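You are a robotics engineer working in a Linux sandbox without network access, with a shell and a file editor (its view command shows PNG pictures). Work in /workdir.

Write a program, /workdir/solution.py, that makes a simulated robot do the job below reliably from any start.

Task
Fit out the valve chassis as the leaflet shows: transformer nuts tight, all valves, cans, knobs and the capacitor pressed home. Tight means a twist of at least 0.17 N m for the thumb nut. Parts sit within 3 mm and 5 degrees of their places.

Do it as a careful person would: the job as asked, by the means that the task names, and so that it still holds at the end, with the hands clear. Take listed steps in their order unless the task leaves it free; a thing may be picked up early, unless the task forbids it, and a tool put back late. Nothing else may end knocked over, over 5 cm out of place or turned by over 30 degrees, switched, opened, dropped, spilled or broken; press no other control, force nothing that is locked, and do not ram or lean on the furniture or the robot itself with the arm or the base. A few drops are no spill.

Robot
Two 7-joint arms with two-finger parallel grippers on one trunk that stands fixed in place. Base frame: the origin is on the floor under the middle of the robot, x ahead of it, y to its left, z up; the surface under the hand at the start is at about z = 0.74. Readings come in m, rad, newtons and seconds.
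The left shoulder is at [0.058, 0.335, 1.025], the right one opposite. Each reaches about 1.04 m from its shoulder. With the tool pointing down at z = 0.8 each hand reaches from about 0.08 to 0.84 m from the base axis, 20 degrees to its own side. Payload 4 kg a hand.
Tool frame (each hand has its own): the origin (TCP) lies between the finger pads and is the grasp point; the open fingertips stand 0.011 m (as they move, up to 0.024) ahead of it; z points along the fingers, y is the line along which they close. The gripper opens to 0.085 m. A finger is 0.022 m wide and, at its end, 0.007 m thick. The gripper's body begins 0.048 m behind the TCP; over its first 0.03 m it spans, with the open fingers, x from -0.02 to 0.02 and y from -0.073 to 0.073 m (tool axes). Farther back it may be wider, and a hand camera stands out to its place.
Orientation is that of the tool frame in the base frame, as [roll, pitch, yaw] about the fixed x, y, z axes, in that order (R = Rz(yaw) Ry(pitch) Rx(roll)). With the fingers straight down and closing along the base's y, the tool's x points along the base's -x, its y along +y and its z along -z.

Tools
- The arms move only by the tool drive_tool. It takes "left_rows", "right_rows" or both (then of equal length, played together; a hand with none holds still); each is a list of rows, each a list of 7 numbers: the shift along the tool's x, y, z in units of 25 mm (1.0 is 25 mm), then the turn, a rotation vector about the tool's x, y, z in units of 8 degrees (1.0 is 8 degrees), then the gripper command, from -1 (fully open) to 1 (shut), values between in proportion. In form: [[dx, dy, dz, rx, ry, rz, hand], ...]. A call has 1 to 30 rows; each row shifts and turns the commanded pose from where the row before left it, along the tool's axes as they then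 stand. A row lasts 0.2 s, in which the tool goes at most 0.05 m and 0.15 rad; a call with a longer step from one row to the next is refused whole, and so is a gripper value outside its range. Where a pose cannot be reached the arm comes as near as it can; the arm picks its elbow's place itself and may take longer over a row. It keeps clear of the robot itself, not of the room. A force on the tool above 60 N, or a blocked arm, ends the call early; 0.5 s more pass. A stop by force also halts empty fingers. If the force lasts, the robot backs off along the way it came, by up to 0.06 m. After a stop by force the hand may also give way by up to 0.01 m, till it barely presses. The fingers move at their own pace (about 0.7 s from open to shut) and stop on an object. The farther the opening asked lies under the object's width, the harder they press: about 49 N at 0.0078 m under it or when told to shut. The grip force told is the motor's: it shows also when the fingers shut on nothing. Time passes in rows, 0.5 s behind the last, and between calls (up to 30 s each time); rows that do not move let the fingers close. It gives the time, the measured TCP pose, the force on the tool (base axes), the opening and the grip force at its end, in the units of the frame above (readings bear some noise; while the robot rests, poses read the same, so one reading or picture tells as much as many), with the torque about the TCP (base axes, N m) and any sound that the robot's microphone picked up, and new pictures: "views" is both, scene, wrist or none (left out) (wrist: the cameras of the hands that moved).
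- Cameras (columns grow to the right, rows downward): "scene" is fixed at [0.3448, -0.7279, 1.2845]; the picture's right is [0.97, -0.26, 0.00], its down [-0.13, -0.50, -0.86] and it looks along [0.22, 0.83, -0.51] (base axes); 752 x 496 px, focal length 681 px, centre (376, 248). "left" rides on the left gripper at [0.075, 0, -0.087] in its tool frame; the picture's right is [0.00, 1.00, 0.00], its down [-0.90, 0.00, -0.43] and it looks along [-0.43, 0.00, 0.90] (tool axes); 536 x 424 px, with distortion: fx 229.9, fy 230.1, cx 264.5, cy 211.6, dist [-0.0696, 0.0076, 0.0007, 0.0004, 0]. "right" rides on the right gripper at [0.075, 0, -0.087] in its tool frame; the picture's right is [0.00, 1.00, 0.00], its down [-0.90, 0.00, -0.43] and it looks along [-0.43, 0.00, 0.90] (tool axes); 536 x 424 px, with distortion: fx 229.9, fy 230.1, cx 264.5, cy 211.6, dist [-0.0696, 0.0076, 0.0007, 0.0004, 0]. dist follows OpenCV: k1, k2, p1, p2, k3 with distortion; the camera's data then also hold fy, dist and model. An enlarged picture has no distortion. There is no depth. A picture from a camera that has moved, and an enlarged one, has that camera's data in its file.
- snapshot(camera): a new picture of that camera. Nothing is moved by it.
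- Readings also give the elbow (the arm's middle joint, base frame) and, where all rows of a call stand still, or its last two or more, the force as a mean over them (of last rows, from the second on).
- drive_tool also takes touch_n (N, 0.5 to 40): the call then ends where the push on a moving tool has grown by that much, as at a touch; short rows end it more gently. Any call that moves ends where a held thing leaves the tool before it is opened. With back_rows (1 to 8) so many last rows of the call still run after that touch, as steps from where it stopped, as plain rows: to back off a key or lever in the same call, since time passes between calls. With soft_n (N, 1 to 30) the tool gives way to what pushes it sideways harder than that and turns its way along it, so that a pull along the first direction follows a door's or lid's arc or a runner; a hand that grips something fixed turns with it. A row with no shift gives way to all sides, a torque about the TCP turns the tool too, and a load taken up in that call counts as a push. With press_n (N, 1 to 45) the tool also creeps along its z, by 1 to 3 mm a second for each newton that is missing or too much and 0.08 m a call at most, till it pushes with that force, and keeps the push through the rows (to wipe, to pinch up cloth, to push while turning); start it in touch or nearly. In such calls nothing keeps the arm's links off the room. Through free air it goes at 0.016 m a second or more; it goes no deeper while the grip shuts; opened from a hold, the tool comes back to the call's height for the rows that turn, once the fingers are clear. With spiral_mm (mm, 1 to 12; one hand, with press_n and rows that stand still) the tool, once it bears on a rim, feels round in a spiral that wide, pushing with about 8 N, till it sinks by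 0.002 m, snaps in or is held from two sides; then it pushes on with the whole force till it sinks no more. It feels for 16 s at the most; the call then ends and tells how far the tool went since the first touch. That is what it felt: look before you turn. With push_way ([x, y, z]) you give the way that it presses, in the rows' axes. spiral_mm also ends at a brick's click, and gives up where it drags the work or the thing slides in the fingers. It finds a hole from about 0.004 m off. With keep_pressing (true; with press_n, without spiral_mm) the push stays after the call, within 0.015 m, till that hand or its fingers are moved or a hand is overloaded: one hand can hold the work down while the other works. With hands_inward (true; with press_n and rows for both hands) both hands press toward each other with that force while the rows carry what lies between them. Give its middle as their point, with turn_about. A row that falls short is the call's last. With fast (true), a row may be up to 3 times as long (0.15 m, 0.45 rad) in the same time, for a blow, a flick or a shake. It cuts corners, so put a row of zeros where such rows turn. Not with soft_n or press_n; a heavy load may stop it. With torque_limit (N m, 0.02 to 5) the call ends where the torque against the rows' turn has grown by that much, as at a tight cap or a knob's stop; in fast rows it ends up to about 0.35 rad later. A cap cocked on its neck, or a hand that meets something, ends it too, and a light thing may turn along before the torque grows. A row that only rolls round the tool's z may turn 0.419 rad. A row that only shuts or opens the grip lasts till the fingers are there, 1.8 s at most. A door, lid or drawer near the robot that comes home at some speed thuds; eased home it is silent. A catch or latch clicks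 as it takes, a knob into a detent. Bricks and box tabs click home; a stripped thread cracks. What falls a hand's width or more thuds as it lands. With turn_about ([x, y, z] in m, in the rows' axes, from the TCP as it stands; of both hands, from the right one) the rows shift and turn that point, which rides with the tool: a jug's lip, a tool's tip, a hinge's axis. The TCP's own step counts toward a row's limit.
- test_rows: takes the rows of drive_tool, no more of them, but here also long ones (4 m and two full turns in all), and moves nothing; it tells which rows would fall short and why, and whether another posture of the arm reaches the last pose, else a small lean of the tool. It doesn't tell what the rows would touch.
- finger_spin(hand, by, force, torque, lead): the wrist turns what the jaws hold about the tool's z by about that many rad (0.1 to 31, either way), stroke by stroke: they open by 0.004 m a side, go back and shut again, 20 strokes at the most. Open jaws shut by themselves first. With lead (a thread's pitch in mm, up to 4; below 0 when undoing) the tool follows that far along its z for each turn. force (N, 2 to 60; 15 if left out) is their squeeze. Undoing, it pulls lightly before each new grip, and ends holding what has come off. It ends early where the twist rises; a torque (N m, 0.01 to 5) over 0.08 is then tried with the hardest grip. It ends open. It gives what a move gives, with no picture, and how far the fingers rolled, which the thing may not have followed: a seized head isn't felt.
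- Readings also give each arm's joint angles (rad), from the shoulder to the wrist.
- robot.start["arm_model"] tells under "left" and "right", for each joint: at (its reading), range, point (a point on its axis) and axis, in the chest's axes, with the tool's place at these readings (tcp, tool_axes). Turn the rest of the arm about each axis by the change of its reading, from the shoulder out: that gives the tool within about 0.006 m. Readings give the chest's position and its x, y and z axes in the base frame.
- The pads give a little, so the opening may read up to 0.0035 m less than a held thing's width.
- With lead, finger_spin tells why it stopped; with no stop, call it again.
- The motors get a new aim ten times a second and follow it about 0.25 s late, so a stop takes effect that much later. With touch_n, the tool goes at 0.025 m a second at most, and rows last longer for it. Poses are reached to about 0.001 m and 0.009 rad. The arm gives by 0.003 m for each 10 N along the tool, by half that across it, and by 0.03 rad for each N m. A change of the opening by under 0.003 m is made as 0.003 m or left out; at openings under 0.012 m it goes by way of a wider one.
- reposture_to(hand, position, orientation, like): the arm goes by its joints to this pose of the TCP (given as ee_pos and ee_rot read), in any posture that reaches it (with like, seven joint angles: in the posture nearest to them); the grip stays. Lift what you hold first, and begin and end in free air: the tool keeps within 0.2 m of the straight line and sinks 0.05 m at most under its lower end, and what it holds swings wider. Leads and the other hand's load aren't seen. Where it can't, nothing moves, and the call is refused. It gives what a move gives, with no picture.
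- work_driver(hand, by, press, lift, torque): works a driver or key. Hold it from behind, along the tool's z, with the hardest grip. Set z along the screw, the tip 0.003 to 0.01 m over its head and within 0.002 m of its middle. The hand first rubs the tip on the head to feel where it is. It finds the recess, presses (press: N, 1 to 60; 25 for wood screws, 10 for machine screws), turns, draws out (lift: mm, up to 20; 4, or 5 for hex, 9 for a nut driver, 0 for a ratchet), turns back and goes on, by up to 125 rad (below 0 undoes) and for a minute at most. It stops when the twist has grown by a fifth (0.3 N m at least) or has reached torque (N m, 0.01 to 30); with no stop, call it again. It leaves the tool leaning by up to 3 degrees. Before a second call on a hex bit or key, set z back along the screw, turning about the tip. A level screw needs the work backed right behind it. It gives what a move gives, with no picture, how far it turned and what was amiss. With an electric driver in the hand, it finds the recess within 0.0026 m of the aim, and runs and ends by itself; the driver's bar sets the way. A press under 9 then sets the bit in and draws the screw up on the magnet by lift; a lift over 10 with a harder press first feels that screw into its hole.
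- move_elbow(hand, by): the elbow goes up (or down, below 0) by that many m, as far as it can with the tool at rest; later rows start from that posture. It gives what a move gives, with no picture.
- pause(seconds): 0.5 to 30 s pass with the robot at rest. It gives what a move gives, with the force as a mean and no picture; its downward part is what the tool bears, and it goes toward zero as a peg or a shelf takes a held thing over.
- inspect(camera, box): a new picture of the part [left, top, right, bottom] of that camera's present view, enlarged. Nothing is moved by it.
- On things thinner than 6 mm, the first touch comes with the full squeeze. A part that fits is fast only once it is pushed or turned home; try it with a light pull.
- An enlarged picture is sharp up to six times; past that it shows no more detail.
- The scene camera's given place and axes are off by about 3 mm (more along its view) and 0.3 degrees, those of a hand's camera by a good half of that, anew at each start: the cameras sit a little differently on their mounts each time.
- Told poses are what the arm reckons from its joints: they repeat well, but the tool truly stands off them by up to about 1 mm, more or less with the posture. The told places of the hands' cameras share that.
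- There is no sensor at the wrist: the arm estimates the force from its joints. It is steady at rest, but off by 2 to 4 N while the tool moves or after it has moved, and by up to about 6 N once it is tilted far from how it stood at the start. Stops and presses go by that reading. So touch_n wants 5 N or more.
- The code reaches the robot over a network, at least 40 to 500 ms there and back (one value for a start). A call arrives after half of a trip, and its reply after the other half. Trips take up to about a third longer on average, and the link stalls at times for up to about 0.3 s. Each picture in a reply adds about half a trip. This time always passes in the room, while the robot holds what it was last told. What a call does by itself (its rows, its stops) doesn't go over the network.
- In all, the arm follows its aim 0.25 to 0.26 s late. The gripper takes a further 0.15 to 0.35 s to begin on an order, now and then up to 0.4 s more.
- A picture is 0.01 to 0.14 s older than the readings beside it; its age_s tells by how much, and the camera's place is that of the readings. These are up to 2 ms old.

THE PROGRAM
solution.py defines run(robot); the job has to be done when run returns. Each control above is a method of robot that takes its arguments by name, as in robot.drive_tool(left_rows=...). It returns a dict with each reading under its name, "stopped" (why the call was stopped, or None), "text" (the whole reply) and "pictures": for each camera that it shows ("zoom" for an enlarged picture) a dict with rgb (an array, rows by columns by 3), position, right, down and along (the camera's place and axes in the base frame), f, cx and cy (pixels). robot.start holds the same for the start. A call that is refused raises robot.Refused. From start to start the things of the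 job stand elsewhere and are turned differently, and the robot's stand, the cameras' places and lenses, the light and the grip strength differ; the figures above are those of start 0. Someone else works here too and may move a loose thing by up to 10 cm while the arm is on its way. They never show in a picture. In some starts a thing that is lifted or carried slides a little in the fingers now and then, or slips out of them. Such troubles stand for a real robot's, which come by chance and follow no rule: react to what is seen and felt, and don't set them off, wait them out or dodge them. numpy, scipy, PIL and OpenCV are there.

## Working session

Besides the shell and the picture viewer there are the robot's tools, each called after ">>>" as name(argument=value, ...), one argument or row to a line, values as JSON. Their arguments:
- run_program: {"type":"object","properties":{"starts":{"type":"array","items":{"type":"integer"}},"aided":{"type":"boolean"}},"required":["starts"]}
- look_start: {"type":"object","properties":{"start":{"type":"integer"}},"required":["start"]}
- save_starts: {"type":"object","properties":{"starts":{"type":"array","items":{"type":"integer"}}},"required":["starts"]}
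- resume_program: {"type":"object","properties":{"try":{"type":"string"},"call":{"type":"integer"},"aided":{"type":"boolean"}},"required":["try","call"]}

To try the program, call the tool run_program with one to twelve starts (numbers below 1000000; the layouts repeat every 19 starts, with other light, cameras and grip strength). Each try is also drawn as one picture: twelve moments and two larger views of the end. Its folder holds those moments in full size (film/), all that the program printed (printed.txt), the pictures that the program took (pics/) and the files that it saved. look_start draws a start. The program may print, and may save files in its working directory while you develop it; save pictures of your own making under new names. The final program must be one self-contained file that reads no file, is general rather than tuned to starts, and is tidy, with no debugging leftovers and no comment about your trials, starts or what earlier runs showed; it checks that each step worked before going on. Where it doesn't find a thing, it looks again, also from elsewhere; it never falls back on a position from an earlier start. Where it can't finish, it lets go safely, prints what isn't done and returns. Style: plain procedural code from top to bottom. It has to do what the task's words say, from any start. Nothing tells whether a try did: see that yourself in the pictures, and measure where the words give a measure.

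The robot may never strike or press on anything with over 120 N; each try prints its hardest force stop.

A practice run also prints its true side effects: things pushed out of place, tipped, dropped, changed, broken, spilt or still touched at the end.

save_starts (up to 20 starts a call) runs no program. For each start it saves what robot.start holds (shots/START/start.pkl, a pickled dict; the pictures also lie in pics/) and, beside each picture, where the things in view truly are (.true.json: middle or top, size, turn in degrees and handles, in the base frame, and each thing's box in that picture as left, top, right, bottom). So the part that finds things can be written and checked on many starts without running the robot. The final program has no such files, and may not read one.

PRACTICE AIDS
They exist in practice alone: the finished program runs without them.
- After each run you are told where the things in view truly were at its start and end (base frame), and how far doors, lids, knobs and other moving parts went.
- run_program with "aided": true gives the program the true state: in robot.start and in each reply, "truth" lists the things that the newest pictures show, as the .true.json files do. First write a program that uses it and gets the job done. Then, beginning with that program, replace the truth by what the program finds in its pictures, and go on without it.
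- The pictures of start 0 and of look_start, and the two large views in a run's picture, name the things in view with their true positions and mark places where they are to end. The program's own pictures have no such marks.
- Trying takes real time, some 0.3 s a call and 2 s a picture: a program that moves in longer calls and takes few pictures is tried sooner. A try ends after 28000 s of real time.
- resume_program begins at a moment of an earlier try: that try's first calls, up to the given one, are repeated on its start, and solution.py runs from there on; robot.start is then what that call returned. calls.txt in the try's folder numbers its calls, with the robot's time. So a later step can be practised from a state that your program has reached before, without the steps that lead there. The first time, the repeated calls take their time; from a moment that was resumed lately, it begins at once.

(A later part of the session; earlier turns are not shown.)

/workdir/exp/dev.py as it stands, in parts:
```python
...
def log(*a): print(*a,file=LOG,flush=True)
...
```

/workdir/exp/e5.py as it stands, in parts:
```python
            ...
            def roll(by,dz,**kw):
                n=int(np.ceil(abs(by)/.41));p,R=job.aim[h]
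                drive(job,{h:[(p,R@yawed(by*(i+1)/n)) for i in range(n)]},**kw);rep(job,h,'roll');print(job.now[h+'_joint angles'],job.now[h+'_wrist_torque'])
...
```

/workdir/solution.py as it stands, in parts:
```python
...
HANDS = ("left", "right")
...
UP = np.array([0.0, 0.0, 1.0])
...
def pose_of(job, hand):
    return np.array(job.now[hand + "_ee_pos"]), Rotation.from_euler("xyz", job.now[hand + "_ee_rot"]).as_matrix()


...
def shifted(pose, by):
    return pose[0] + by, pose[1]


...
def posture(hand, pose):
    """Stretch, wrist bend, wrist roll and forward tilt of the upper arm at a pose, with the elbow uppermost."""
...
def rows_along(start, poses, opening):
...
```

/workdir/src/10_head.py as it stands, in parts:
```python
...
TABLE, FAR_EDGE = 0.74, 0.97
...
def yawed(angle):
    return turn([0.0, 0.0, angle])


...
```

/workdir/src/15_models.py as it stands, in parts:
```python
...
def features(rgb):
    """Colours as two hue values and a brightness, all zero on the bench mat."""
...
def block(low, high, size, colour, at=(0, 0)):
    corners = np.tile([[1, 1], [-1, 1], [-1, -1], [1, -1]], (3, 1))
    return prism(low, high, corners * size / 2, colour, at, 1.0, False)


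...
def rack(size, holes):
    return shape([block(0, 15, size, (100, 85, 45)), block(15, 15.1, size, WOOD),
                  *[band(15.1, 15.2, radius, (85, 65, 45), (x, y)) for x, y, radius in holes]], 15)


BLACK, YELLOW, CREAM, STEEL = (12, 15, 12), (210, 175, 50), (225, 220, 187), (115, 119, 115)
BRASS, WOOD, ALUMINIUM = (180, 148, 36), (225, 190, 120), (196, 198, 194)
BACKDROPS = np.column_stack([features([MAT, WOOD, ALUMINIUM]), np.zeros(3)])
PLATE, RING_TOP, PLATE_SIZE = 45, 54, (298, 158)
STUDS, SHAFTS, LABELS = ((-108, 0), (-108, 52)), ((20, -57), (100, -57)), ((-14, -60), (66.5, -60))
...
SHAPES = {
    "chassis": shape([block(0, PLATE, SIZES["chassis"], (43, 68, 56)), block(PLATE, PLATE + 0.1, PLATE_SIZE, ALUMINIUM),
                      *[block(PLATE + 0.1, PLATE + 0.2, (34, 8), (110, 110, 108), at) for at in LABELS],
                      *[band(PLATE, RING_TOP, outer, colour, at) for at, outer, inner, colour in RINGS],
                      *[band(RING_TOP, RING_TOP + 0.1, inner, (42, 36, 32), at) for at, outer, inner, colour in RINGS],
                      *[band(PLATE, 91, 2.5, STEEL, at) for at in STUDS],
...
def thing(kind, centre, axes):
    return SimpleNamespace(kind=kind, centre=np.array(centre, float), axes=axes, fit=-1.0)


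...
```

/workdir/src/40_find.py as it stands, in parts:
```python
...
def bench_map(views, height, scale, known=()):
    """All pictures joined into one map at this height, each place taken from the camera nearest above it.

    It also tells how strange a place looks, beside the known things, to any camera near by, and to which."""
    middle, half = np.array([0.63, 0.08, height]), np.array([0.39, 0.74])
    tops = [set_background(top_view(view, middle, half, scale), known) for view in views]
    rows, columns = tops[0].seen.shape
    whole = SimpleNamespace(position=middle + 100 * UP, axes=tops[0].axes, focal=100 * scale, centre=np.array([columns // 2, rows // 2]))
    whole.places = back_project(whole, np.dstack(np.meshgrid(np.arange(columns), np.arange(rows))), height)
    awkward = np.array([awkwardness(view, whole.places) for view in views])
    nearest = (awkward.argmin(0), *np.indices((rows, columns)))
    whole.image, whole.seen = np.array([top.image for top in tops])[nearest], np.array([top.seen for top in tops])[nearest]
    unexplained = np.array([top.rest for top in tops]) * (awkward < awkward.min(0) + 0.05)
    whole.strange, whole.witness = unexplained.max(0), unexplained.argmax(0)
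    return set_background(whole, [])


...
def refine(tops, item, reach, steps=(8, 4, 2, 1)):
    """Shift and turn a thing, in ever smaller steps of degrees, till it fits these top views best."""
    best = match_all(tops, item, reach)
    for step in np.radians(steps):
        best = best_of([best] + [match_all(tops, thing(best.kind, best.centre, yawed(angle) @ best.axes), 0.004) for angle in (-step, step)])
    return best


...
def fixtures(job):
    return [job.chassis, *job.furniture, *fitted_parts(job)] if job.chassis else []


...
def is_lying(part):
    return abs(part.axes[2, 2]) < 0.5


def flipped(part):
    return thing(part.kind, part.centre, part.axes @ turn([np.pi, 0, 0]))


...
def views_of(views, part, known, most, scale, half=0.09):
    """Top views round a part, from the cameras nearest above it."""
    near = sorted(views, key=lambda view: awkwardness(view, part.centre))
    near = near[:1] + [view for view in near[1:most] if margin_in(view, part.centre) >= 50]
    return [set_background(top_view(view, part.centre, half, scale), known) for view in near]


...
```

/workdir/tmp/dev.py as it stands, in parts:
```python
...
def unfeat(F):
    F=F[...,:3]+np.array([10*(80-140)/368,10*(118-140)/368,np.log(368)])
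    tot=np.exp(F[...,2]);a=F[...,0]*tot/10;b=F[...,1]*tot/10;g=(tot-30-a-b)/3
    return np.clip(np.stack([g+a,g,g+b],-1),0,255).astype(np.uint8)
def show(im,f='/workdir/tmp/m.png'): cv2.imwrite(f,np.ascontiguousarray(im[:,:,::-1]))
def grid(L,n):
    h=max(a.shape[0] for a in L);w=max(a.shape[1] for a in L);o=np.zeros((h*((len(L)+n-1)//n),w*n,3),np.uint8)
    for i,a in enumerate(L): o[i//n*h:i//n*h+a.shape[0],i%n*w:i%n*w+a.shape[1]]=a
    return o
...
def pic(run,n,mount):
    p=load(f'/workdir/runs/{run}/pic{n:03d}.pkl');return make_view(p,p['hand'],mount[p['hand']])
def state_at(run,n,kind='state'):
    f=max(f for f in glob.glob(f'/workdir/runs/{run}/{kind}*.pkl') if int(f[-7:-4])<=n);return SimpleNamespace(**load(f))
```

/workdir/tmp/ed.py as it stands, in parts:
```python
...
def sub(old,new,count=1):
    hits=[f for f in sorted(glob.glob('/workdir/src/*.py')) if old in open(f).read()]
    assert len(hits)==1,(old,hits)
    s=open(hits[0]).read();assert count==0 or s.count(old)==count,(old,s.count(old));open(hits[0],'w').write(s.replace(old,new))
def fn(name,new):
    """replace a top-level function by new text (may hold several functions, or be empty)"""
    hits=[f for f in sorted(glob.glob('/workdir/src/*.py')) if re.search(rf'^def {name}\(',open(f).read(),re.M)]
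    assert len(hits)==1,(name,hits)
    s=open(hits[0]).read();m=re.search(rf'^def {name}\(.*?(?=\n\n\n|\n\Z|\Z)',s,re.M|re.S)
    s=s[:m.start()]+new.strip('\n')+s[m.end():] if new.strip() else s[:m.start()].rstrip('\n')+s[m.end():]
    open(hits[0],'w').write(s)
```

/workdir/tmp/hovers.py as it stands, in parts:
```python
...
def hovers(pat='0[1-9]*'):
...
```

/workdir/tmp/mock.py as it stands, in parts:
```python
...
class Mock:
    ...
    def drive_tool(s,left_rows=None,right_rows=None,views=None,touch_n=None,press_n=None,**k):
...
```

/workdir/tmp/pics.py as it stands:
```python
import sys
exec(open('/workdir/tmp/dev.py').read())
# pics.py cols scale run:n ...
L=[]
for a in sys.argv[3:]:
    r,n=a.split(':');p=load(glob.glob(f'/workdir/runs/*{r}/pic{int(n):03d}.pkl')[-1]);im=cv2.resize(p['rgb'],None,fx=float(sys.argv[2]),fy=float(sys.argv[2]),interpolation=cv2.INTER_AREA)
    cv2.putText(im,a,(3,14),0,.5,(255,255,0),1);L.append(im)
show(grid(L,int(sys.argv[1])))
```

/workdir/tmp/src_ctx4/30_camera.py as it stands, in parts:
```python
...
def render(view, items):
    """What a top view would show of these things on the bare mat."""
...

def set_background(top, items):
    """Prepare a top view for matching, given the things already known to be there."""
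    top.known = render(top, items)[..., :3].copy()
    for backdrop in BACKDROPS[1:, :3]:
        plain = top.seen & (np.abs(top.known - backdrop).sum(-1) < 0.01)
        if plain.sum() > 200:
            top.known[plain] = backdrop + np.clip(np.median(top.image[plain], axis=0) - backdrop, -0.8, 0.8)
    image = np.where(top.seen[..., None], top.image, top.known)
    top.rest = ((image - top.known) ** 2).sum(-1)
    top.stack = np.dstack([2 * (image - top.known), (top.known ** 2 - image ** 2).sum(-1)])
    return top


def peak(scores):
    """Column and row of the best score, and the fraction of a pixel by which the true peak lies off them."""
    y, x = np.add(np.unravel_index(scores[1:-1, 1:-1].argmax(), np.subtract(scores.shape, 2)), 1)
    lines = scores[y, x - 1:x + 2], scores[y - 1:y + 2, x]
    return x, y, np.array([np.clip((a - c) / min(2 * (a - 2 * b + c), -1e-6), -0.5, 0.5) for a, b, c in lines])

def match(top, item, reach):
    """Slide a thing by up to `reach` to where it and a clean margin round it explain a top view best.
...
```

```bash
cd /workdir; awk '/=== STEP 10/{f=1} f' runs/017_start53/log.txt | grep -v "sweep" | grep -v "travel" | cut -c1-150 | grep -E "STEP|TROUBLE|small valve|PIC" | head -50; ls runs/017_start53 | head -20
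```

```text
=== STEP 10 small valve call 289 real 2793
  before small valve [ 0.6746 -0.1436  0.7495] ax[-0.28 -0.96  0.  ] fit 0.55
291 pick>look_closely>look PIC right
!!! TROUBLE the small valve is no longer where it was
   small valve [0.5478 0.2034 0.7945] ax[ 0.33  0.94 -0.  ] fit 0.60
=== STEP 10 small valve call 318 real 2910
  before small valve [0.5478 0.2034 0.7945] ax[ 0.33  0.94 -0.  ] fit 0.60
320 pick>look_closely>look PIC left
!!! TROUBLE the small valve is no longer where it was
   small valve [ 0.6744 -0.143   0.7495] ax[-0.28 -0.96  0.  ] fit 0.51
=== STEP 10 small valve call 347 real 3062
  before small valve [ 0.6744 -0.143   0.7495] ax[-0.28 -0.96  0.  ] fit 0.51
349 pick>look_closely>look PIC right
!!! TROUBLE the small valve is no longer where it was
   small valve [0.6518 0.2174 0.7945] ax[-0.23  0.97 -0.  ] fit 0.29
=== STEP 10 small valve call 376 real 3201
!!! TROUBLE there is no room for the fingers round the small valve
   small valve [0.5476 0.2027 0.7945] ax[ 0.28  0.96 -0.  ] fit 0.58
=== STEP 10 small valve call 403 real 3327
  before small valve [0.5476 0.2027 0.7945] ax[ 0.28  0.96 -0.  ] fit 0.58
405 pick>look_closely>look PIC left
!!! TROUBLE the small valve is no longer where it was
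   small valve [0.492  0.3202 0.7495] ax[-1.    0.05  0.  ] fit 0.30
=== STEP 10 small valve call 432 real 3478
  before small valve [0.492  0.3202 0.7495] ax[-1.    0.05  0.  ] fit 0.30
434 pick>look_closely>look PIC left
!!! TROUBLE the small valve is no longer where it was
   small valve [0.2866 0.4194 0.7495] ax[-0.08  1.    0.  ] fit 0.35
=== STEP 10 small valve call 461 real 3642
  before small valve [0.2866 0.4194 0.7495] ax[-0.08  1.    0.  ] fit 0.35
463 pick>look_closely>look PIC right
!!! TROUBLE the small valve is no longer where it was
   small valve [0.4461 0.4925 0.7495] ax[ 0.71 -0.71  0.  ] fit 0.26
=== STEP 10 small valve call 490 real 3775
  before small valve [0.4461 0.4925 0.7495] ax[ 0.71 -0.71  0.  ] fit 0.26
492 pick>look_closely>look PIC left
!!! TROUBLE the small valve is no longer where it was
calls.txt
film
film.png
log.txt
pic002.pkl
pic003.pkl
pic005.pkl
pic006.pkl
pic008.pkl
pic009.pkl
pic011.pkl
pic012.pkl
pic014.pkl
pic015.pkl
pic017.pkl
pic018.pkl
pic020.pkl
pic021.pkl
pic023.pkl
pic024.pkl
```

```bash
cd /workdir; python3 tmp/pics.py 2 0.9 017_start52:298 017_start52:327 017_start53:291 017_start53:349; python3 -c "
import cv2;print(cv2.imread('/workdir/tmp/m.png').shape)"
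```

```text
(758, 964, 3)
```

View /workdir/tmp/m.png

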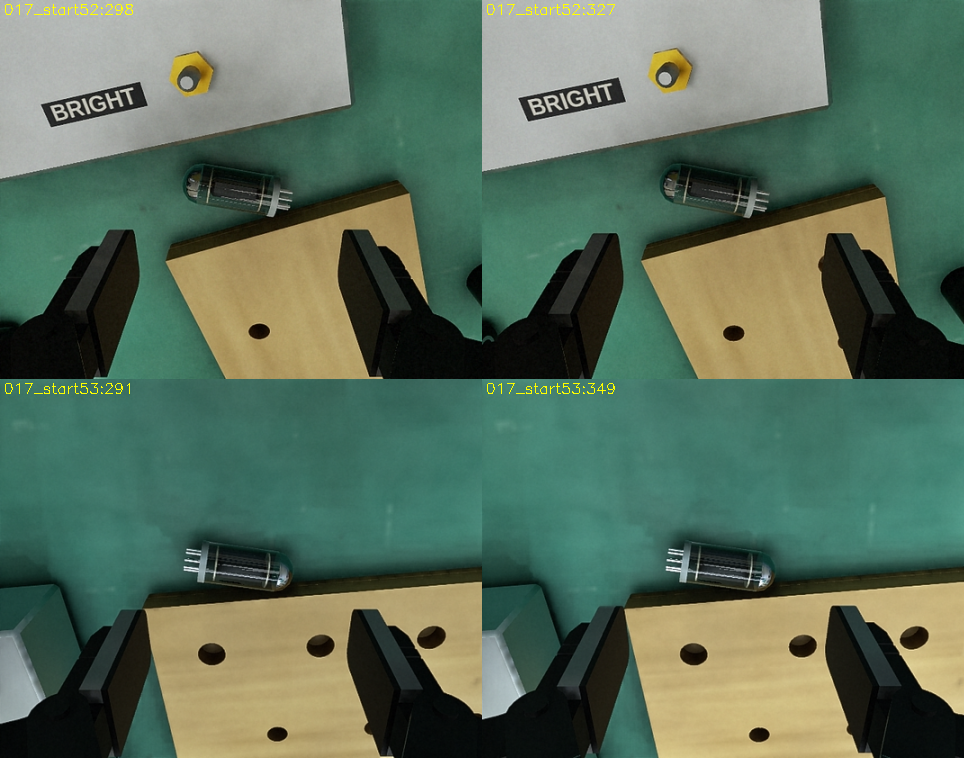

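```bash
cd /workdir; cat tmp/hovers.py; cat > tmp/t1.py <<'E'
exec(open('/workdir/tmp/dev.py').read())
L=[]
for run_,n in (('017_start52',298),('017_start53',291)):
    job=state_at(run_,n);view=pic(run_,n,job.mount)
    part=[p for p in job.loose if p.kind=='small valve'][0]
    known=fixtures(job)+[o for o in job.loose if o is not part]
    tops=views_of([view],part,known,1,1500)
    found=refine(tops,part,.015,(9,5,3,1.5,.7));print(found.fit,found.centre,part.centre)
    top=tops[0];s=np.s_[70:200,70:200]
    r=render(top,known+[found])
    L+=[cv2.resize(a[s],None,fx=2.4,fy=2.4) for a in (unfeat(top.image),unfeat(r),np.dstack([np.clip(60*((top.image-r[...,:3])**2).sum(-1),0,255).astype(np.uint8)]*3))]
show(grid(L,3))
E
python3 tmp/t1.py
```

```text
exec(open('/workdir/tmp/dev.py').read())
import re
TI=load('/workdir/tmp/truthitems.pkl')
def hovers(pat='0[1-9]*'):
    for f in sorted(glob.glob(f'/workdir/runs/{pat}/log.txt')):
        run=f.split('/')[-2];lines=open(f).read().split('\n');lay=int(run.split('start')[1])%19
        for i,l in enumerate(lines):
            m=re.match(r'  before (.*) \[(.*?)\] ax\[(.*?)\]',l)
            if not m: continue
            n=next((int(x.split()[0]) for x in lines[i+1:i+6] if 'PIC' in x),None)
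            c=np.array(m[2].split(),float);q=min(TI[lay][1:],key=lambda q:np.linalg.norm(q.centre-c))
            if n is None or np.linalg.norm(q.centre-c)>.015: continue
            s=state_at(run,n);q=thing(q.kind,q.centre,q.axes)
            if is_lying(q): q.axes=tool_axes(UP,q.axes[:,2]*[1,1,0]);q.centre[2]=TABLE+SHAPES[q.kind].radius
            known=fixtures(s)+[o for o in s.loose if np.linalg.norm(o.centre-c)>.012]
            yield run,n,s,pic(run,n,s.mount),q,known,m[1]
0.3216444253921509 [ 0.5856 -0.0244  0.7495] [ 0.5858 -0.022   0.7495]
0.3058728575706482 [ 0.6741 -0.1441  0.7495] [ 0.6746 -0.1436  0.7495]
```

View /workdir/tmp/m.png

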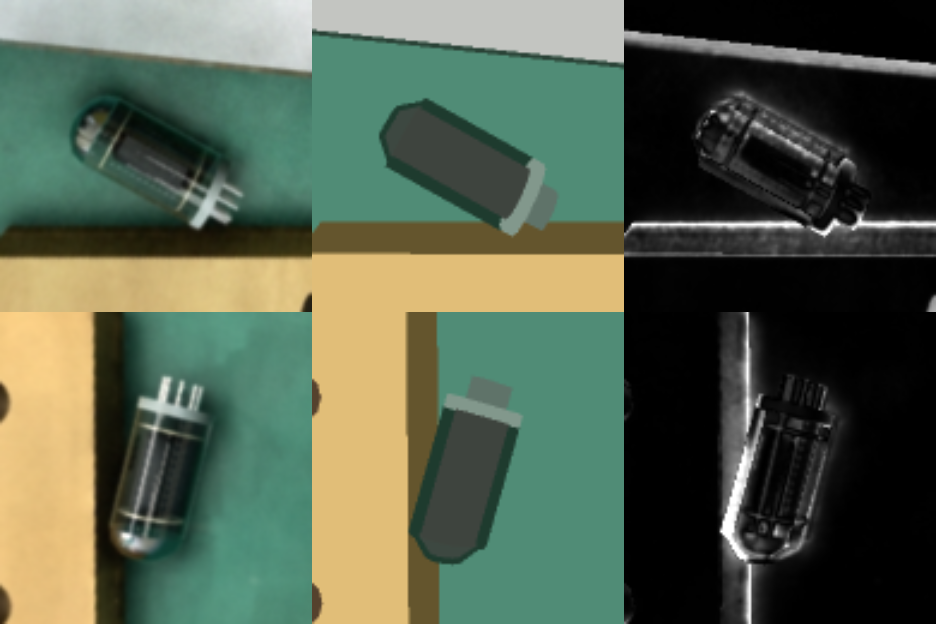

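```bash
cd /workdir; awk '/=== STEP 0/{f=1} f' runs/017_start55/log.txt | grep -v "sweep" | cut -c1-230 | head -24; echo; grep -n -B9 -A2 "other hand did not" runs/017_start53/log.txt | cut -c1-260
```

```text
=== STEP 0 transformer call 35 real 176
36 81.2 pick>travel drive 14  L [0.8377 0.4265 0.8279] F[0.3, -0.2, -0.8] w0.0853 g0.1 R [ 0.4385 -0.4597  0.9813] F[-0.9, 1.7, -1.0] w0.0603 g0.1  
  before transformer [0.8565 0.4219 0.7585] ax[0. 0. 1.] fit 0.90
37 pick>look_closely>look PIC left
  after  transformer [0.857  0.4221 0.7585] ax[0. 0. 1.] fit 0.90
38 82.6 pick drive 1  L [0.8473 0.4259 0.8023] F[1.0, -0.4, 0.3] w0.0853 g0.5  
39 84.9 pick>feel_toward drive 8 {'touch_n': 10} L [0.8538 0.4209 0.762 ] F[0.2, -0.2, -0.9] w0.0853 g0.1  
40 87.5 pick>close_on>set_grip drive 1  L [0.8538 0.4217 0.7618] F[-0.7, -0.4, -1.1] w0.072 g59.3  
41 88.4 pick drive 1  L [0.848  0.4224 0.768 ] F[-0.4, -0.4, -6.4] w0.072 g59.9  
  picked left cost 6.1 way 3.6 aside False hold transformer [-0.     -0.      0.0071] ax[ 0.26  0.   -0.97] fit -1.00 recv None
42 90.2 approach>travel drive 11  L [0.8121 0.4177 0.778 ] F[0.9, 0.5, -8.0] w0.072 g59.0 STOP hand): the arm was blocked; the commanded pose is now the measured one {'stops so far': 1, 'stopped in row 4 (left hand)': 'the arm was
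!!! TROUBLE an arm was stopped on its way
43 93.4 free_hands>put_aside>travel drive 7  L [0.7018 0.391  0.8027] F[-1.7, -0.4, 4.9] w0.0 g38.8 STOP e held thing left the tool; the commanded pose is now the measured one {'stops so far': 1, 'stopped in row 7 (left hand)': 't
!!! TROUBLE the transformer slipped out of the fingers
chassis [0.5335 0.1499 0.74  ] 178.54265003962558 mount {'left': array([ 0.    , -0.0001,  0.0008, -0.0025, -0.008 ,  0.0009]), 'right': array([-0.0015, -0.0002,  0.0005, -0.0003,  0.0028,  0.0013])} wall 0.694 [('leaflet', -1.0),
   capacitor [0.6094 0.5651 0.7555] ax[1.   0.08 0.  ] fit 0.91
   nut [0.7525 0.4687 0.7465] ax[0. 0. 1.] fit 0.87
   knob [0.4556 0.2925 0.7485] ax[0. 0. 1.] fit 0.86
   tall valve [0.6828 0.042  0.751 ] ax[-0.85 -0.52  0.  ] fit 0.76
   small valve [0.73   0.0223 0.7495] ax[0.78 0.63 0.  ] fit 0.80
   screening can [ 0.5128 -0.0086  0.753 ] ax[-0.9   0.43  0.  ] fit 0.80
   nut [0.6453 0.4434 0.7465] ax[0. 0. 1.] fit 0.82
   transformer [0.7168 0.3806 0.7585] ax[0. 0. 1.] fit 0.91
   knob [0.4279 0.3636 0.7485] ax[0. 0. 1.] fit 0.85

232-172 687.3 pick>feel_toward drive 8 {'touch_n': 10} R [ 0.7144 -0.1123  0.7658] F[1.8, 1.1, -0.8] w0.0359 g0.0  
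233-173 688.8 pick>close_on>set_grip drive 1  R [ 0.7147 -0.113   0.7665] F[2.0, 0.9, -0.6] w0.0216 g48.8  
234-174 690.0 pick drive 1  R [ 0.7151 -0.1122  0.792 ] F[-0.2, 1.7, 0.1] w0.0216 g49.0  
235-  picked right cost 2.9 way 0.6 aside False hold tall valve [ 0.015  -0.      0.0214] ax[ 0.97 -0.    0.26] fit -1.00 recv tall valve [-0.      0.      0.0268] ax[ 0.  0. -1.] fit -1.00
236-175 694.0 hand_over>travel drive 15  L [ 0.6092 -0.1315  0.8731] F[-0.5, 1.4, 0.2] w0.0369 g0.0 R [ 0.6095 -0.226   0.8189] F[1.4, -1.0, -2.1] w0.0216 g48.9  
237-176 697.4 hand_over>feel_toward drive 13 {'touch_n': 10} L [ 0.6093 -0.1781  0.8375] F[-1.2, 3.1, 3.4] w0.0369 g0.1  
238-177 699.2 hand_over>close_on>set_grip drive 1  L [ 0.6086 -0.179   0.8356] F[-0.5, 0.5, -0.2] w0.0 g39.0  
239-178 700.9 hand_over>close_on>let_go>set_grip drive 1  L [ 0.6087 -0.179   0.8358] F[-0.4, 0.5, -0.2] w0.032 g0.1  
240-179 702.1 hand_over>close_on drive 2  L [ 0.6089 -0.1388  0.8662] F[-2.0, 0.7, -0.6] w0.032 g0.1  
241:!!! TROUBLE the other hand did not get hold of the tall valve
242-180 706.5 free_hands>put_aside>travel drive 15  L [0.4396 0.4596 0.981 ] F[-1.0, 0.9, 0.3] w0.032 g0.0 R [ 0.5131 -0.4403  0.7971] F[0.3, -1.8, 0.3] w0.0216 g48.8  
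243-181 708.8 free_hands>put_aside drive 9 {'touch_n': 7} R [ 0.5135 -0.4413  0.7741] F[1.3, 0.0, 0.2] w0.0216 g48.5 STOP ommanded pose now lies on the row's line, as far along as the tool got {'stopped in row 7 (right hand)': "the force on the tool changed by
```

```bash
cd /workdir; grep -E "finge|STEP 1 |STEP 2 " runs/017_start55/log.txt | sed -E 's/\{.by.*lead.: 0.8\}//' | cut -c1-290 | head -20; grep -h "finge " runs/017_start5[236]/log.txt | sed -E 's/\{.by.*lead.: 0.8\}//; s/F\[.*\] w/w/' | cut -c1-220
```

```text
!!! TROUBLE the transformer slipped out of the fingers
=== STEP 1 nut call 85 real 471
!!! TROUBLE the nut slipped out of the fingers
=== STEP 1 nut call 119 real 593
134 305.2 screw_on_nut finge 0  L [0.6412 0.1469 0.8537] F[0.3, 1.1, 0.1] w0.0351 g0.0  {'stops so far': 1, 'fingers rolled': 15.882, 'strokes': 6}
135 376.9 screw_on_nut finge 0  L [0.6409 0.1475 0.8526] F[0.3, 0.8, 0.2] w0.0351 g0.1  {'stops so far': 1, 'fingers rolled': 15.533, 'strokes': 6}
136 425.6 screw_on_nut finge 0  L [0.6414 0.1476 0.8528] F[0.9, -0.4, 0.7] w0.0349 g0.1 STOP the twist at the wrist rose to the torque asked for {'stops so far': 1, 'fingers rolled': 6.301, 'strokes': 5}
137 437.8 screw_on_nut finge 0  L [0.6415 0.1474 0.8529] F[0.4, -0.3, -0.2] w0.0349 g0.1 STOP the twist at the wrist rose to the torque asked for {'stops so far': 1, 'fingers rolled': 0.035, 'strokes': 2}
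138 449.6 screw_on_nut finge 0  L [0.6415 0.1474 0.853 ] F[0.0, -0.1, -1.3] w0.0349 g0.1 STOP the twist at the wrist rose to the torque asked for {'stops so far': 1, 'fingers rolled': 0.017, 'strokes': 2}
139 461.4 screw_on_nut finge 0  L [0.6416 0.1473 0.8531] F[0.4, 0.1, -0.5] w0.0349 g0.0 STOP the twist at the wrist rose to the torque asked for {'stops so far': 1, 'fingers rolled': 0.017, 'strokes': 2}
=== STEP 1 nut call 168 real 1338
!!! TROUBLE the nut slipped out of the fingers
=== STEP 1 nut call 202 real 1496
!!! TROUBLE the nut slipped out of the fingers
65 194.9 screw_on_nut finge 0  L [0.3912 0.1188 0.852 ] w0.0348 g0.0  {'fingers rolled': 16.406, 'strokes': 6}
66 266.1 screw_on_nut finge 0  L [0.391  0.1186 0.8495] w0.0348 g0.0  {'fingers rolled': 15.708, 'strokes': 6}
68 306.9 screw_on_nut finge 0  L [0.3912 0.119  0.8499] w0.0348 g0.1 STOP the twist at the wrist rose to the torque asked for {'fingers rolled': 5.847, 'strokes': 4}
85 401.1 screw_on_nut finge 0  L [0.3964 0.1704 0.8532] w0.0367 g0.0  {'fingers rolled': 16.581, 'strokes': 6}
86 474.2 screw_on_nut finge 0  L [0.3963 0.1703 0.8506] w0.0348 g0.0  {'fingers rolled': 15.708, 'strokes': 6}
87 514.5 screw_on_nut finge 0  L [0.3969 0.1706 0.8493] w0.0348 g0.0 STOP the twist at the wrist rose to the torque asked for {'fingers rolled': 5.812, 'strokes': 4}
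73 205.2 screw_on_nut finge 0  L [0.5932 0.2042 0.8519] w0.0351 g0.1  {'fingers rolled': 15.882, 'strokes': 6}
74 264.7 screw_on_nut finge 0  L [0.5927 0.2042 0.8499] w0.0351 g0.0  {'fingers rolled': 12.566, 'strokes': 5}
76 320.6 screw_on_nut finge 0  L [0.5928 0.2043 0.8503] w0.0351 g0.0 STOP the twist at the wrist rose to the torque asked for {'fingers rolled': 8.954, 'strokes': 5}
102 423.9 screw_on_nut finge 0  L [0.6453 0.2036 0.8523] w0.0351 g0.1  {'fingers rolled': 15.708, 'strokes': 6}
103 496.2 screw_on_nut finge 0  L [0.645  0.2041 0.85  ] w0.0351 g0.1  {'fingers rolled': 15.708, 'strokes': 6}
105 546.8 screw_on_nut finge 0  L [0.6452 0.2041 0.8502] w0.0351 g0.0 STOP the twist at the wrist rose to the torque asked for {'fingers rolled': 6.283, 'strokes': 5}
63 170.6 screw_on_nut finge 0  L [ 0.4492 -0.0098  0.853 ] w0.0348 g0.2  {'fingers rolled': 15.882, 'strokes': 6}
64 243.0 screw_on_nut finge 0  L [ 0.4499 -0.0098  0.8516] w0.0348 g0.0  {'fingers rolled': 15.882, 'strokes': 6}
65 283.7 screw_on_nut finge 0  L [ 0.4495 -0.0097  0.8508] w0.0348 g0.1 STOP the twist at the wrist rose to the torque asked for {'fingers rolled': 5.672, 'strokes': 4}
92 391.3 screw_on_nut finge 0  L [0.4512 0.0419 0.8516] w0.0348 g0.2  {'fingers rolled': 16.232, 'strokes': 6}
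93 464.4 screw_on_nut finge 0  L [0.4505 0.0422 0.8506] w0.0348 g0.0  {'fingers rolled': 15.708, 'strokes': 6}
94 504.5 screw_on_nut finge 0  L [0.4508 0.0418 0.8507] w0.0348 g0.1 STOP the twist at the wrist rose to the torque asked for {'fingers rolled': 5.847, 'strokes': 4}
```

```bash
cd /workdir; cat > tmp/t2.py <<'E'
import re,glob,numpy as np
for f in sorted(glob.glob('/workdir/runs/01*/log.txt')):
    L=open(f).read().split('\n')
    for i,l in enumerate(L):
        if l.startswith('  picked') and 'pick drive 1' in L[i-1]:
            g=lambda s:(np.array(re.search(r'[LR] \[(.*?)\]',s)[1].split(),float),eval(re.search(r'F(\[.*?\])',s)[1]))
            (a,fa),(b,fb)=g(L[i-2]),g(L[i-1]);d=b-a
            if abs(d[2]-.025)>.0025 or 'transformer' in l or np.linalg.norm(d[:2])>.003: print(f.split('/')[-2],L[i-1].split()[0],l.split('hold ')[1][:12],a,np.round(d*1000),fa,fb)
E
python3 tmp/t2.py; sed -n 40,44p runs/017_start55/calls.txt | cut -c1-200; grep "^42 " runs/017_start55/log.txt | cut -c200-600
```

```text
014_start22 41 transformer  [0.6961 0.47   0.7653] [-3.  0. 22.] [-0.8, 1.1, 1.6] [-0.2, 1.3, -6.4]
016_start41 41 transformer  [0.6933 0.4714 0.7692] [-2. -1. 21.] [-1.7, -0.6, 1.9] [-0.7, -1.1, -7.3]
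016_start43 93 large valve  [ 0.8331 -0.2793  0.7747] [-1.  1. 21.] [1.2, -0.3, 1.3] [-1.2, 0.4, -1.2]
017_start52 43 transformer  [0.479  0.302  0.7704] [-0.  1. 24.] [0.4, 0.6, 1.8] [-0.2, -0.6, -5.6]
017_start52 165 large valve  [ 0.8052 -0.078   0.766 ] [ 0.  0. 22.] [-0.4, -1.2, 2.4] [-0.6, -0.5, -2.7]
017_start52 234 tall valve [ [ 0.8137 -0.1723  0.7663] [ 1.  3. 26.] [0.5, -1.6, 2.8] [0.7, -1.6, -0.6]
017_start53 41 transformer  [0.7181 0.4566 0.7692] [-0.  0. 22.] [-0.7, -1.3, 1.3] [-0.5, 0.5, -7.6]
017_start55 41 transformer  [0.8538 0.4217 0.7618] [-6.  1.  6.] [-0.7, -0.4, -1.1] [-0.4, -0.4, -6.4]
017_start55 77 transformer  [0.7177 0.3803 0.7707] [-0.  1. 22.] [1.3, -1.0, 1.8] [0.3, -0.1, -5.5]
017_start55 174 nut [0.      [0.642  0.1467 0.8467] [ 2. -3. 31.] [1.8, 2.5, 0.4] [0.8, -0.2, 0.9]
017_start55 208 nut [0.      [0.6425 0.1464 0.847 ] [-4. -1. 14.] [1.3, 0.0, 0.2] [-1.4, -0.5, -17.5]
017_start56 41 transformer  [0.6616 0.1378 0.769 ] [-1.  2. 21.] [2.4, 1.3, 0.2] [1.5, 0.9, -8.2]
40 87.5 s drive_tool
41 88.4 s drive_tool
42 90.2 s drive_tool
43 93.4 s drive_tool
44 97.2 s drive_tool
ow 4 (left hand)': 'the arm was blocked; the commanded pose is now the measured one'}
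```

```bash
cd /workdir; python3 tmp/pics.py 2 0.9 017_start55:37 017_start55:2; ls runs/017_start55/film | head -14; ls runs/017_start55/pics | head -5
```

```text
00_0s.png
01_18s.png
02_47s.png
03_81s.png
04_99s.png
05_140s.png
06_165s.png
07_225s.png
08_377s.png
09_474s.png
10_601s.png
11_681s.png
000_left.json
000_left.png
000_right.json
000_right.png
000_scene.json
```

View /workdir/tmp/m.png

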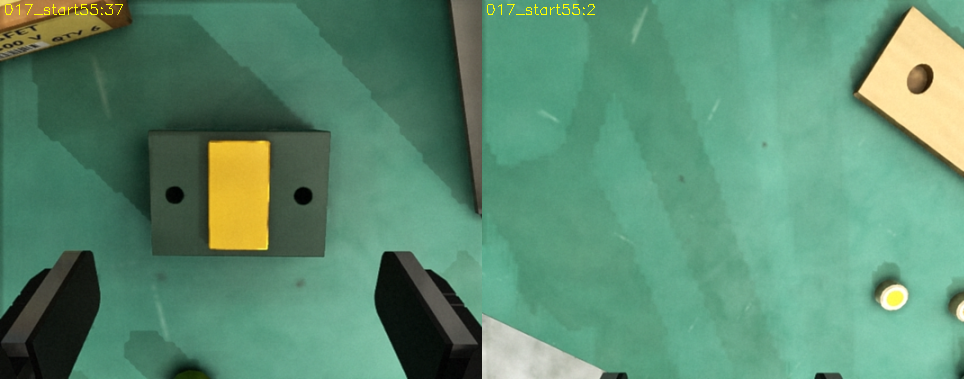

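```bash
cd /workdir; cp solution.py tmp/solution_017.py; cat build.sh; cat > exp/lift.py <<'E'
np.set_printoptions(suppress=True,linewidth=250,precision=4,legacy='1.25')
def run(robot):
    job=SimpleNamespace(robot=robot,now=robot.start,hold=dict.fromkeys(HANDS),opening={'left':0.0,'right':0.06})
    job.aim={h:pose_of(job,h) for h in HANDS}
    def rep(t):
        n=job.now;print(t,n['time_s'],np.array(n['left_ee_pos']),np.array(n['left_ee_rot']),n['left_force'],n['left_joint angles'],n['left_elbow'],round(posture('left',pose_of(job,'left'))[0],4),(n.get('stopped') or '')[:40])
    rep('start');p0=job.aim['left']
    def rows(poses):
        job.now=robot.drive_tool(left_rows=rows_along(job.aim['left'],poses,0.0),views='none');job.aim['left']=pose_of(job,'left')
    print(robot.test_rows(left_rows=rows_along(p0,[shifted(p0,.025*UP)],0.0))['text'][:300])
    rows([shifted(p0,.025*UP)]);rep('lift')
    job.now=robot.pause(seconds=2);rep('pause')
    job.now=robot.pause(seconds=2);rep('pause');job.aim['left']=pose_of(job,'left')
    p=job.aim['left'];rows([shifted(p,.005*i*UP) for i in range(1,6)]);rep('slow lift')
    job.now=robot.pause(seconds=2);rep('pause');job.aim['left']=pose_of(job,'left')
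    p=job.aim['left'];rows([shifted(p,np.array([-.008,0,.004])*i) for i in range(1,6)]);rep('back')
    job.now=robot.pause(seconds=2);rep('pause');job.aim['left']=pose_of(job,'left')
    p=job.aim['left'];rows([shifted(p,.025*UP)]);rep('lift')
    p=job.aim['left'];rows([shifted(p,np.array([-.04,0,.0]))]);rep('back')
    p=job.aim['left'];rows([shifted(p,.025*UP)]);rep('lift')
    p=job.aim['left'];rows([shifted(p,np.array([-.04,0,.0]))]);rep('back')
    p=job.aim['left'];rows([shifted(p,.025*UP)]);rep('lift')
E
./build.sh exp/lift.py; tail -3 solution.py | cut -c1-80
```

```text
#!/bin/bash
cd /workdir
if [ -n "$1" ]; then cat $(ls src/*.py | grep -v 90_run) "$@" > solution.py; else cat src/*.py > solution.py; fi
python3 -m py_compile solution.py
    p=job.aim['left'];rows([shifted(p,.025*UP)]);rep('lift')
    p=job.aim['left'];rows([shifted(p,np.array([-.04,0,.0]))]);rep('back')
    p=job.aim['left'];rows([shifted(p,.025*UP)]);rep('lift')
```

>>> resume_program(
  try="017_start55",
  call=40,
)

```text
start 55: the program ran to its end; ended at 110 s after 13 calls; force stops 0; side effects: none; picture: runs/018_start55/film.png
truly, at the start (base frame, m): valve chassis middle [0.533, 0.15, 0.785], turned 179.0 degrees; mains transformer middle [0.856, 0.422, 0.758], turned -12.0 degrees; small valve middle [0.541, -0.247, 0.749], turned -14.0 degrees; small valve middle [0.749, -0.049, 0.749], turned 168.0 degrees; small valve middle [0.73, 0.023, 0.749], turned -48.0 degrees; tall valve middle [0.641, -0.023, 0.751], turned -22.0 degrees; tall valve middle [0.682, 0.041, 0.751], turned 124.0 degrees; tall valve middle [0.746, -0.159, 0.751], turned -88.0 degrees; large valve middle [0.477, -0.381, 0.755], turned -76.0 degrees; copper coil can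 middle [0.638, 0.296, 0.753], turned 44.0 degrees; copper coil can middle [0.732, 0.3, 0.753], turned 131.0 degrees; smoothing capacitor middle [0.614, 0.566, 0.755], turned 4.0 degrees; screening can middle [0.513, -0.008, 0.753], turned -26.0 degrees; screening can middle [0.419, -0.054, 0.753], turned 43.0 degrees; screening can middle [0.894, -0.235, 0.753], turned 158.0 degrees; control knob middle [0.427, 0.364, 0.749], turned 162.0 degrees
truly, at the end (base frame, m): valve chassis middle [0.533, 0.15, 0.785], turned 179.0 degrees; mains transformer middle [0.77, 0.427, 0.758], turned -27.0 degrees; small valve middle [0.541, -0.247, 0.749], turned -14.0 degrees; small valve middle [0.749, -0.049, 0.749], turned 168.0 degrees; small valve middle [0.73, 0.023, 0.749], turned -48.0 degrees; tall valve middle [0.641, -0.023, 0.751], turned -22.0 degrees; tall valve middle [0.682, 0.041, 0.751], turned 124.0 degrees; tall valve middle [0.746, -0.159, 0.751], turned -88.0 degrees; large valve middle [0.477, -0.381, 0.755], turned -76.0 degrees; copper coil can middle [0.638, 0.296, 0.753], turned 44.0 degrees; copper coil can middle [0.732, 0.3, 0.753], turned 131.0 degrees; smoothing capacitor middle [0.614, 0.566, 0.755], turned 4.0 degrees; screening can middle [0.513, -0.008, 0.753], turned -26.0 degrees; screening can middle [0.419, -0.054, 0.753], turned 43.0 degrees; screening can middle [0.894, -0.235, 0.753], turned 158.0 degrees; control knob middle [0.427, 0.364, 0.749], turned 162.0 degrees
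start 87.5 [0.8537 0.4216 0.7617] [ 3.138 -0.255 -0.218] [-0.7, -0.4, -1.1] [-0.209, 1.421, -0.494, 0.288, 0.41, 1.225, 0.311] [0.4649, 0.4221, 1.0909] 0.7282 
every row is in reach
lift 88.7 [0.8481 0.421  0.7687] [ 3.129 -0.232 -0.217] [0.9, -0.7, -6.6] [-0.202, 1.422, -0.49, 0.251, 0.403, 1.279, 0.318] [0.466, 0.4191, 1.09] 0.7305 
pause 91.4 [0.847  0.4205 0.7672] [ 3.128 -0.23  -0.217] [1.0, -0.8, -7.1] [-0.204, 1.421, -0.49, 0.26, 0.403, 1.276, 0.316] [0.466, 0.4201, 1.091] 0.7299 
pause 94.1 [0.8471 0.4205 0.7673] [ 3.128 -0.23  -0.217] [1.0, -0.8, -7.1] [-0.204, 1.421, -0.49, 0.26, 0.403, 1.276, 0.316] [0.466, 0.4201, 1.091] 0.73 
slow lift 96.3 [0.8444 0.4202 0.7817] [ 3.122 -0.216 -0.215] [0.2, -0.3, -6.5] [-0.19, 1.422, -0.483, 0.197, 0.389, 1.342, 0.328] [0.4669, 0.4151, 1.09] 0.7329 stopped in row 5 (left hand): the arm wa
pause 99.0 [0.8429 0.4199 0.7773] [ 3.121 -0.213 -0.215] [0.5, -0.8, -5.4] [-0.192, 1.426, -0.483, 0.204, 0.391, 1.339, 0.326] [0.4668, 0.415, 1.089] 0.732 
back 101.6 [0.8037 0.4188 0.7972] [ 3.121 -0.215 -0.215] [1.0, -0.6, -6.9] [-0.29, 1.215, -0.482, 0.672, 0.394, 1.119, 0.23] [0.4352, 0.4481, 1.1741] 0.6945 
pause 104.3 [0.8038 0.4189 0.797 ] [ 3.121 -0.215 -0.215] [1.1, -0.5, -6.8] [-0.29, 1.215, -0.482, 0.672, 0.394, 1.117, 0.23] [0.4352, 0.4481, 1.1741] 0.6946 
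lift 105.3 [0.802  0.418  0.8177] [ 3.119 -0.211 -0.215] [0.6, -0.7, -8.3] [-0.288, 1.192, -0.483, 0.654, 0.386, 1.161, 0.234] [0.4321, 0.4461, 1.183] 0.6966 
back 107.1 [0.7635 0.4198 0.8235] [ 3.121 -0.215 -0.214] [0.3, -0.7, -7.9] [-0.349, 1.073, -0.483, 0.925, 0.384, 1.023, 0.19] [0.404, 0.4622, 1.2279] 0.6586 
lift 108.5 [0.7639 0.4193 0.8487] [ 3.122 -0.22  -0.214] [0.8, -1.4, 0.1] [-0.349, 1.044, -0.487, 0.904, 0.372, 1.065, 0.197] [0.3979, 0.4591, 1.2389] 0.6617 stopped in row 1 (left hand): the held t
back 109.4 [0.7544 0.4192 0.8486] [ 3.122 -0.22  -0.214] [0.8, -1.6, -1.1] [-0.361, 1.019, -0.487, 0.963, 0.372, 1.033, 0.188] [0.3911, 0.4619, 1.2481] 0.6525 stopped in row 1 (left hand): the held t
lift 110.3 [0.7539 0.4191 0.8727] [ 3.122 -0.218 -0.216] [1.3, 0.9, -1.6] [-0.36, 0.995, -0.49, 0.932, 0.36, 1.089, 0.197] [0.387, 0.459, 1.257] 0.6577
```

```bash
cd /workdir; cp -r src tmp/src_ctx5; cat tmp/ed.py; cat > tmp/t3.py <<'E'
exec(open('/workdir/tmp/hovers.py').read())
rs=np.random.RandomState(0);R=[]
for run_,n,s,view,q,known,kind in hovers('01[4-7]*'):
    if q.kind!=kind or q.kind not in SHAPES or q.centre[2]>.79: continue
    known=[k for k in known]
    tops=views_of([view],q,known,1,1500)
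    turns=(9,5,3,1.5,.7) if is_lying(q) or q.kind=='transformer' else ()
    p=thing(q.kind,q.centre+np.r_[rs.randn(2)*.002,0],yawed(rs.randn()*.05)@q.axes)
    f=max((refine(tops,w,.015,turns) for w in ([p,flipped(p)] if is_lying(p) else [p])),key=lambda x:x.fit)
    ang=np.degrees(np.arccos(min(1,abs(f.axes[:,2]@q.axes[:,2]))))
    d=(f.centre-q.centre)*1000
    R.append((f.fit,run_,n,kind,round(np.linalg.norm(d[:2]),1),round(ang,1)))
R.sort()
for r in R[:10]: print(round(r[0],2),*r[1:])
print(len(R),'median fit',np.median([r[0] for r in R]),'pos',np.percentile([r[4] for r in R],[50,90]),'ang',np.percentile([r[5] for r in R],[50,90]))
E
time python3 tmp/t3.py
cat > tmp/e1.py <<'E'
exec(open('/workdir/tmp/ed.py').read())
sub('''BRASS, WOOD, ALUMINIUM = (180, 148, 36), (225, 190, 120), (196, 198, 194)
''','''BRASS, WOOD, ALUMINIUM = (180, 148, 36), (225, 190, 120), (196, 198, 194)
RACK_SIDE, CHASSIS_SIDE = (66, 57, 26), (43, 68, 56)
''')
sub("block(0, 15, size, (100, 85, 45))","block(0, 15, size, RACK_SIDE)")
sub('SIZES["chassis"], (43, 68, 56))','SIZES["chassis"], CHASSIS_SIDE)')
fn('set_background','''def set_background(top, items):
    """Prepare a top view for matching, given the things known to be there. Their shades and edges may be a little off."""
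    known = render(top, items)[..., :3].copy()
    for colour in features([WOOD, ALUMINIUM, RACK_SIDE, CHASSIS_SIDE]):
        plain = top.seen & (np.abs(known - colour).sum(-1) < 0.01)
        if plain.sum() > 200:
            known[plain] = colour + np.clip(np.median(top.image[plain], axis=0) - colour, -0.8, 0.8)
    image = np.where(top.seen[..., None], top.image, known)
    top.known, top.rest = known.copy(), ((image - known) ** 2).sum(-1)
    slack = int(np.ceil(0.001 * top.focal / (top.position[2] - TABLE)))
    for shift, axis in product((-slack, slack), (0, 1)) if items else ():
        beside = np.roll(known, shift, axis)
        rest = ((image - beside) ** 2).sum(-1)
        better = rest < top.rest
        top.known[better], top.rest[better] = beside[better], rest[better]
    top.stack = np.dstack([2 * (image - top.known), (top.known ** 2 - image ** 2).sum(-1)])
    return top
''')
E
python3 tmp/e1.py; time python3 tmp/t3.py
```

```text
import re,glob
def sub(old,new,count=1):
    hits=[f for f in sorted(glob.glob('/workdir/src/*.py')) if old in open(f).read()]
    assert len(hits)==1,(old,hits)
    s=open(hits[0]).read();assert count==0 or s.count(old)==count,(old,s.count(old));open(hits[0],'w').write(s.replace(old,new))
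def fn(name,new):
    """replace a top-level function by new text (may hold several functions, or be empty)"""
    hits=[f for f in sorted(glob.glob('/workdir/src/*.py')) if re.search(rf'^def {name}\(',open(f).read(),re.M)]
    assert len(hits)==1,(name,hits)
    s=open(hits[0]).read();m=re.search(rf'^def {name}\(.*?(?=\n\n\n|\n\Z|\Z)',s,re.M|re.S)
    s=s[:m.start()]+new.strip('\n')+s[m.end():] if new.strip() else s[:m.start()].rstrip('\n')+s[m.end():]
    open(hits[0],'w').write(s)
0.06 014_start29 57 small valve 30.0 1.5
0.26 017_start52 327 small valve 2.5 4.1
0.28 014_start29 86 small valve 20.4 15.0
0.31 017_start52 356 small valve 2.7 3.2
0.31 017_start53 291 small valve 1.2 2.5
0.32 017_start52 298 small valve 2.5 3.6
0.32 017_start52 445 small valve 2.7 3.6
0.33 017_start53 349 small valve 2.2 4.8
0.51 014_start36 215 small valve 1.4 6.7
0.55 016_start38 269 small valve 1.0 0.6
76 median fit 0.7675687968730927 pos [1.4 4. ] ang [1.4 3.6]
0.06 014_start29 57 small valve 30.0 1.5
0.28 014_start29 86 small valve 20.4 15.0
0.39 017_start52 327 small valve 2.5 4.1
0.4 017_start53 291 small valve 0.2 1.8
0.4 017_start52 356 small valve 2.8 3.2
0.41 017_start52 445 small valve 2.9 3.6
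0.41 017_start52 298 small valve 2.7 3.6
0.41 017_start53 349 small valve 0.5 1.2
0.57 014_start36 215 small valve 1.3 5.3
0.57 017_start56 140 tall valve 4.7 0.0
76 median fit 0.7675687968730927 pos [1.4 3.8] ang [1.4 3.6]
real	0m12.312s
user	0m11.908s
sys	0m0.388s

real	0m10.800s
user	0m10.712s
sys	0m0.277s
```

```bash
cd /workdir; cat > tmp/t1.py <<'E'
exec(open('/workdir/tmp/dev.py').read())
L=[]
for run_,n,c in (('017_start53',318,[.5478,.2034,.7945]),('017_start52',383,[.3897,.07,.7945])):
    job=state_at(run_,n,'survey')
    part=min(job.loose,key=lambda p:np.linalg.norm(p.centre-c))
    known=fixtures(job)+[o for o in job.loose if o is not part]
    tops=views_of(job.views,part,known,2,1200,.12)
    print(part.kind,[match(t,part,.004).fit for t in tops],job.chassis.centre)
    top=tops[0]
    r=render(top,known+[part])
    L+=[cv2.resize(a,None,fx=1.1,fy=1.1) for a in (unfeat(top.image),unfeat(r),np.dstack([np.clip(60*top.rest,0,255).astype(np.uint8)]*3))]
show(grid(L,3))
E
python3 tmp/t1.py
```

```text
small valve [0.5457212328910828] [0.5934 0.0958 0.74  ]
small valve [0.4218026101589203] [0.4982 0.108  0.74  ]
```

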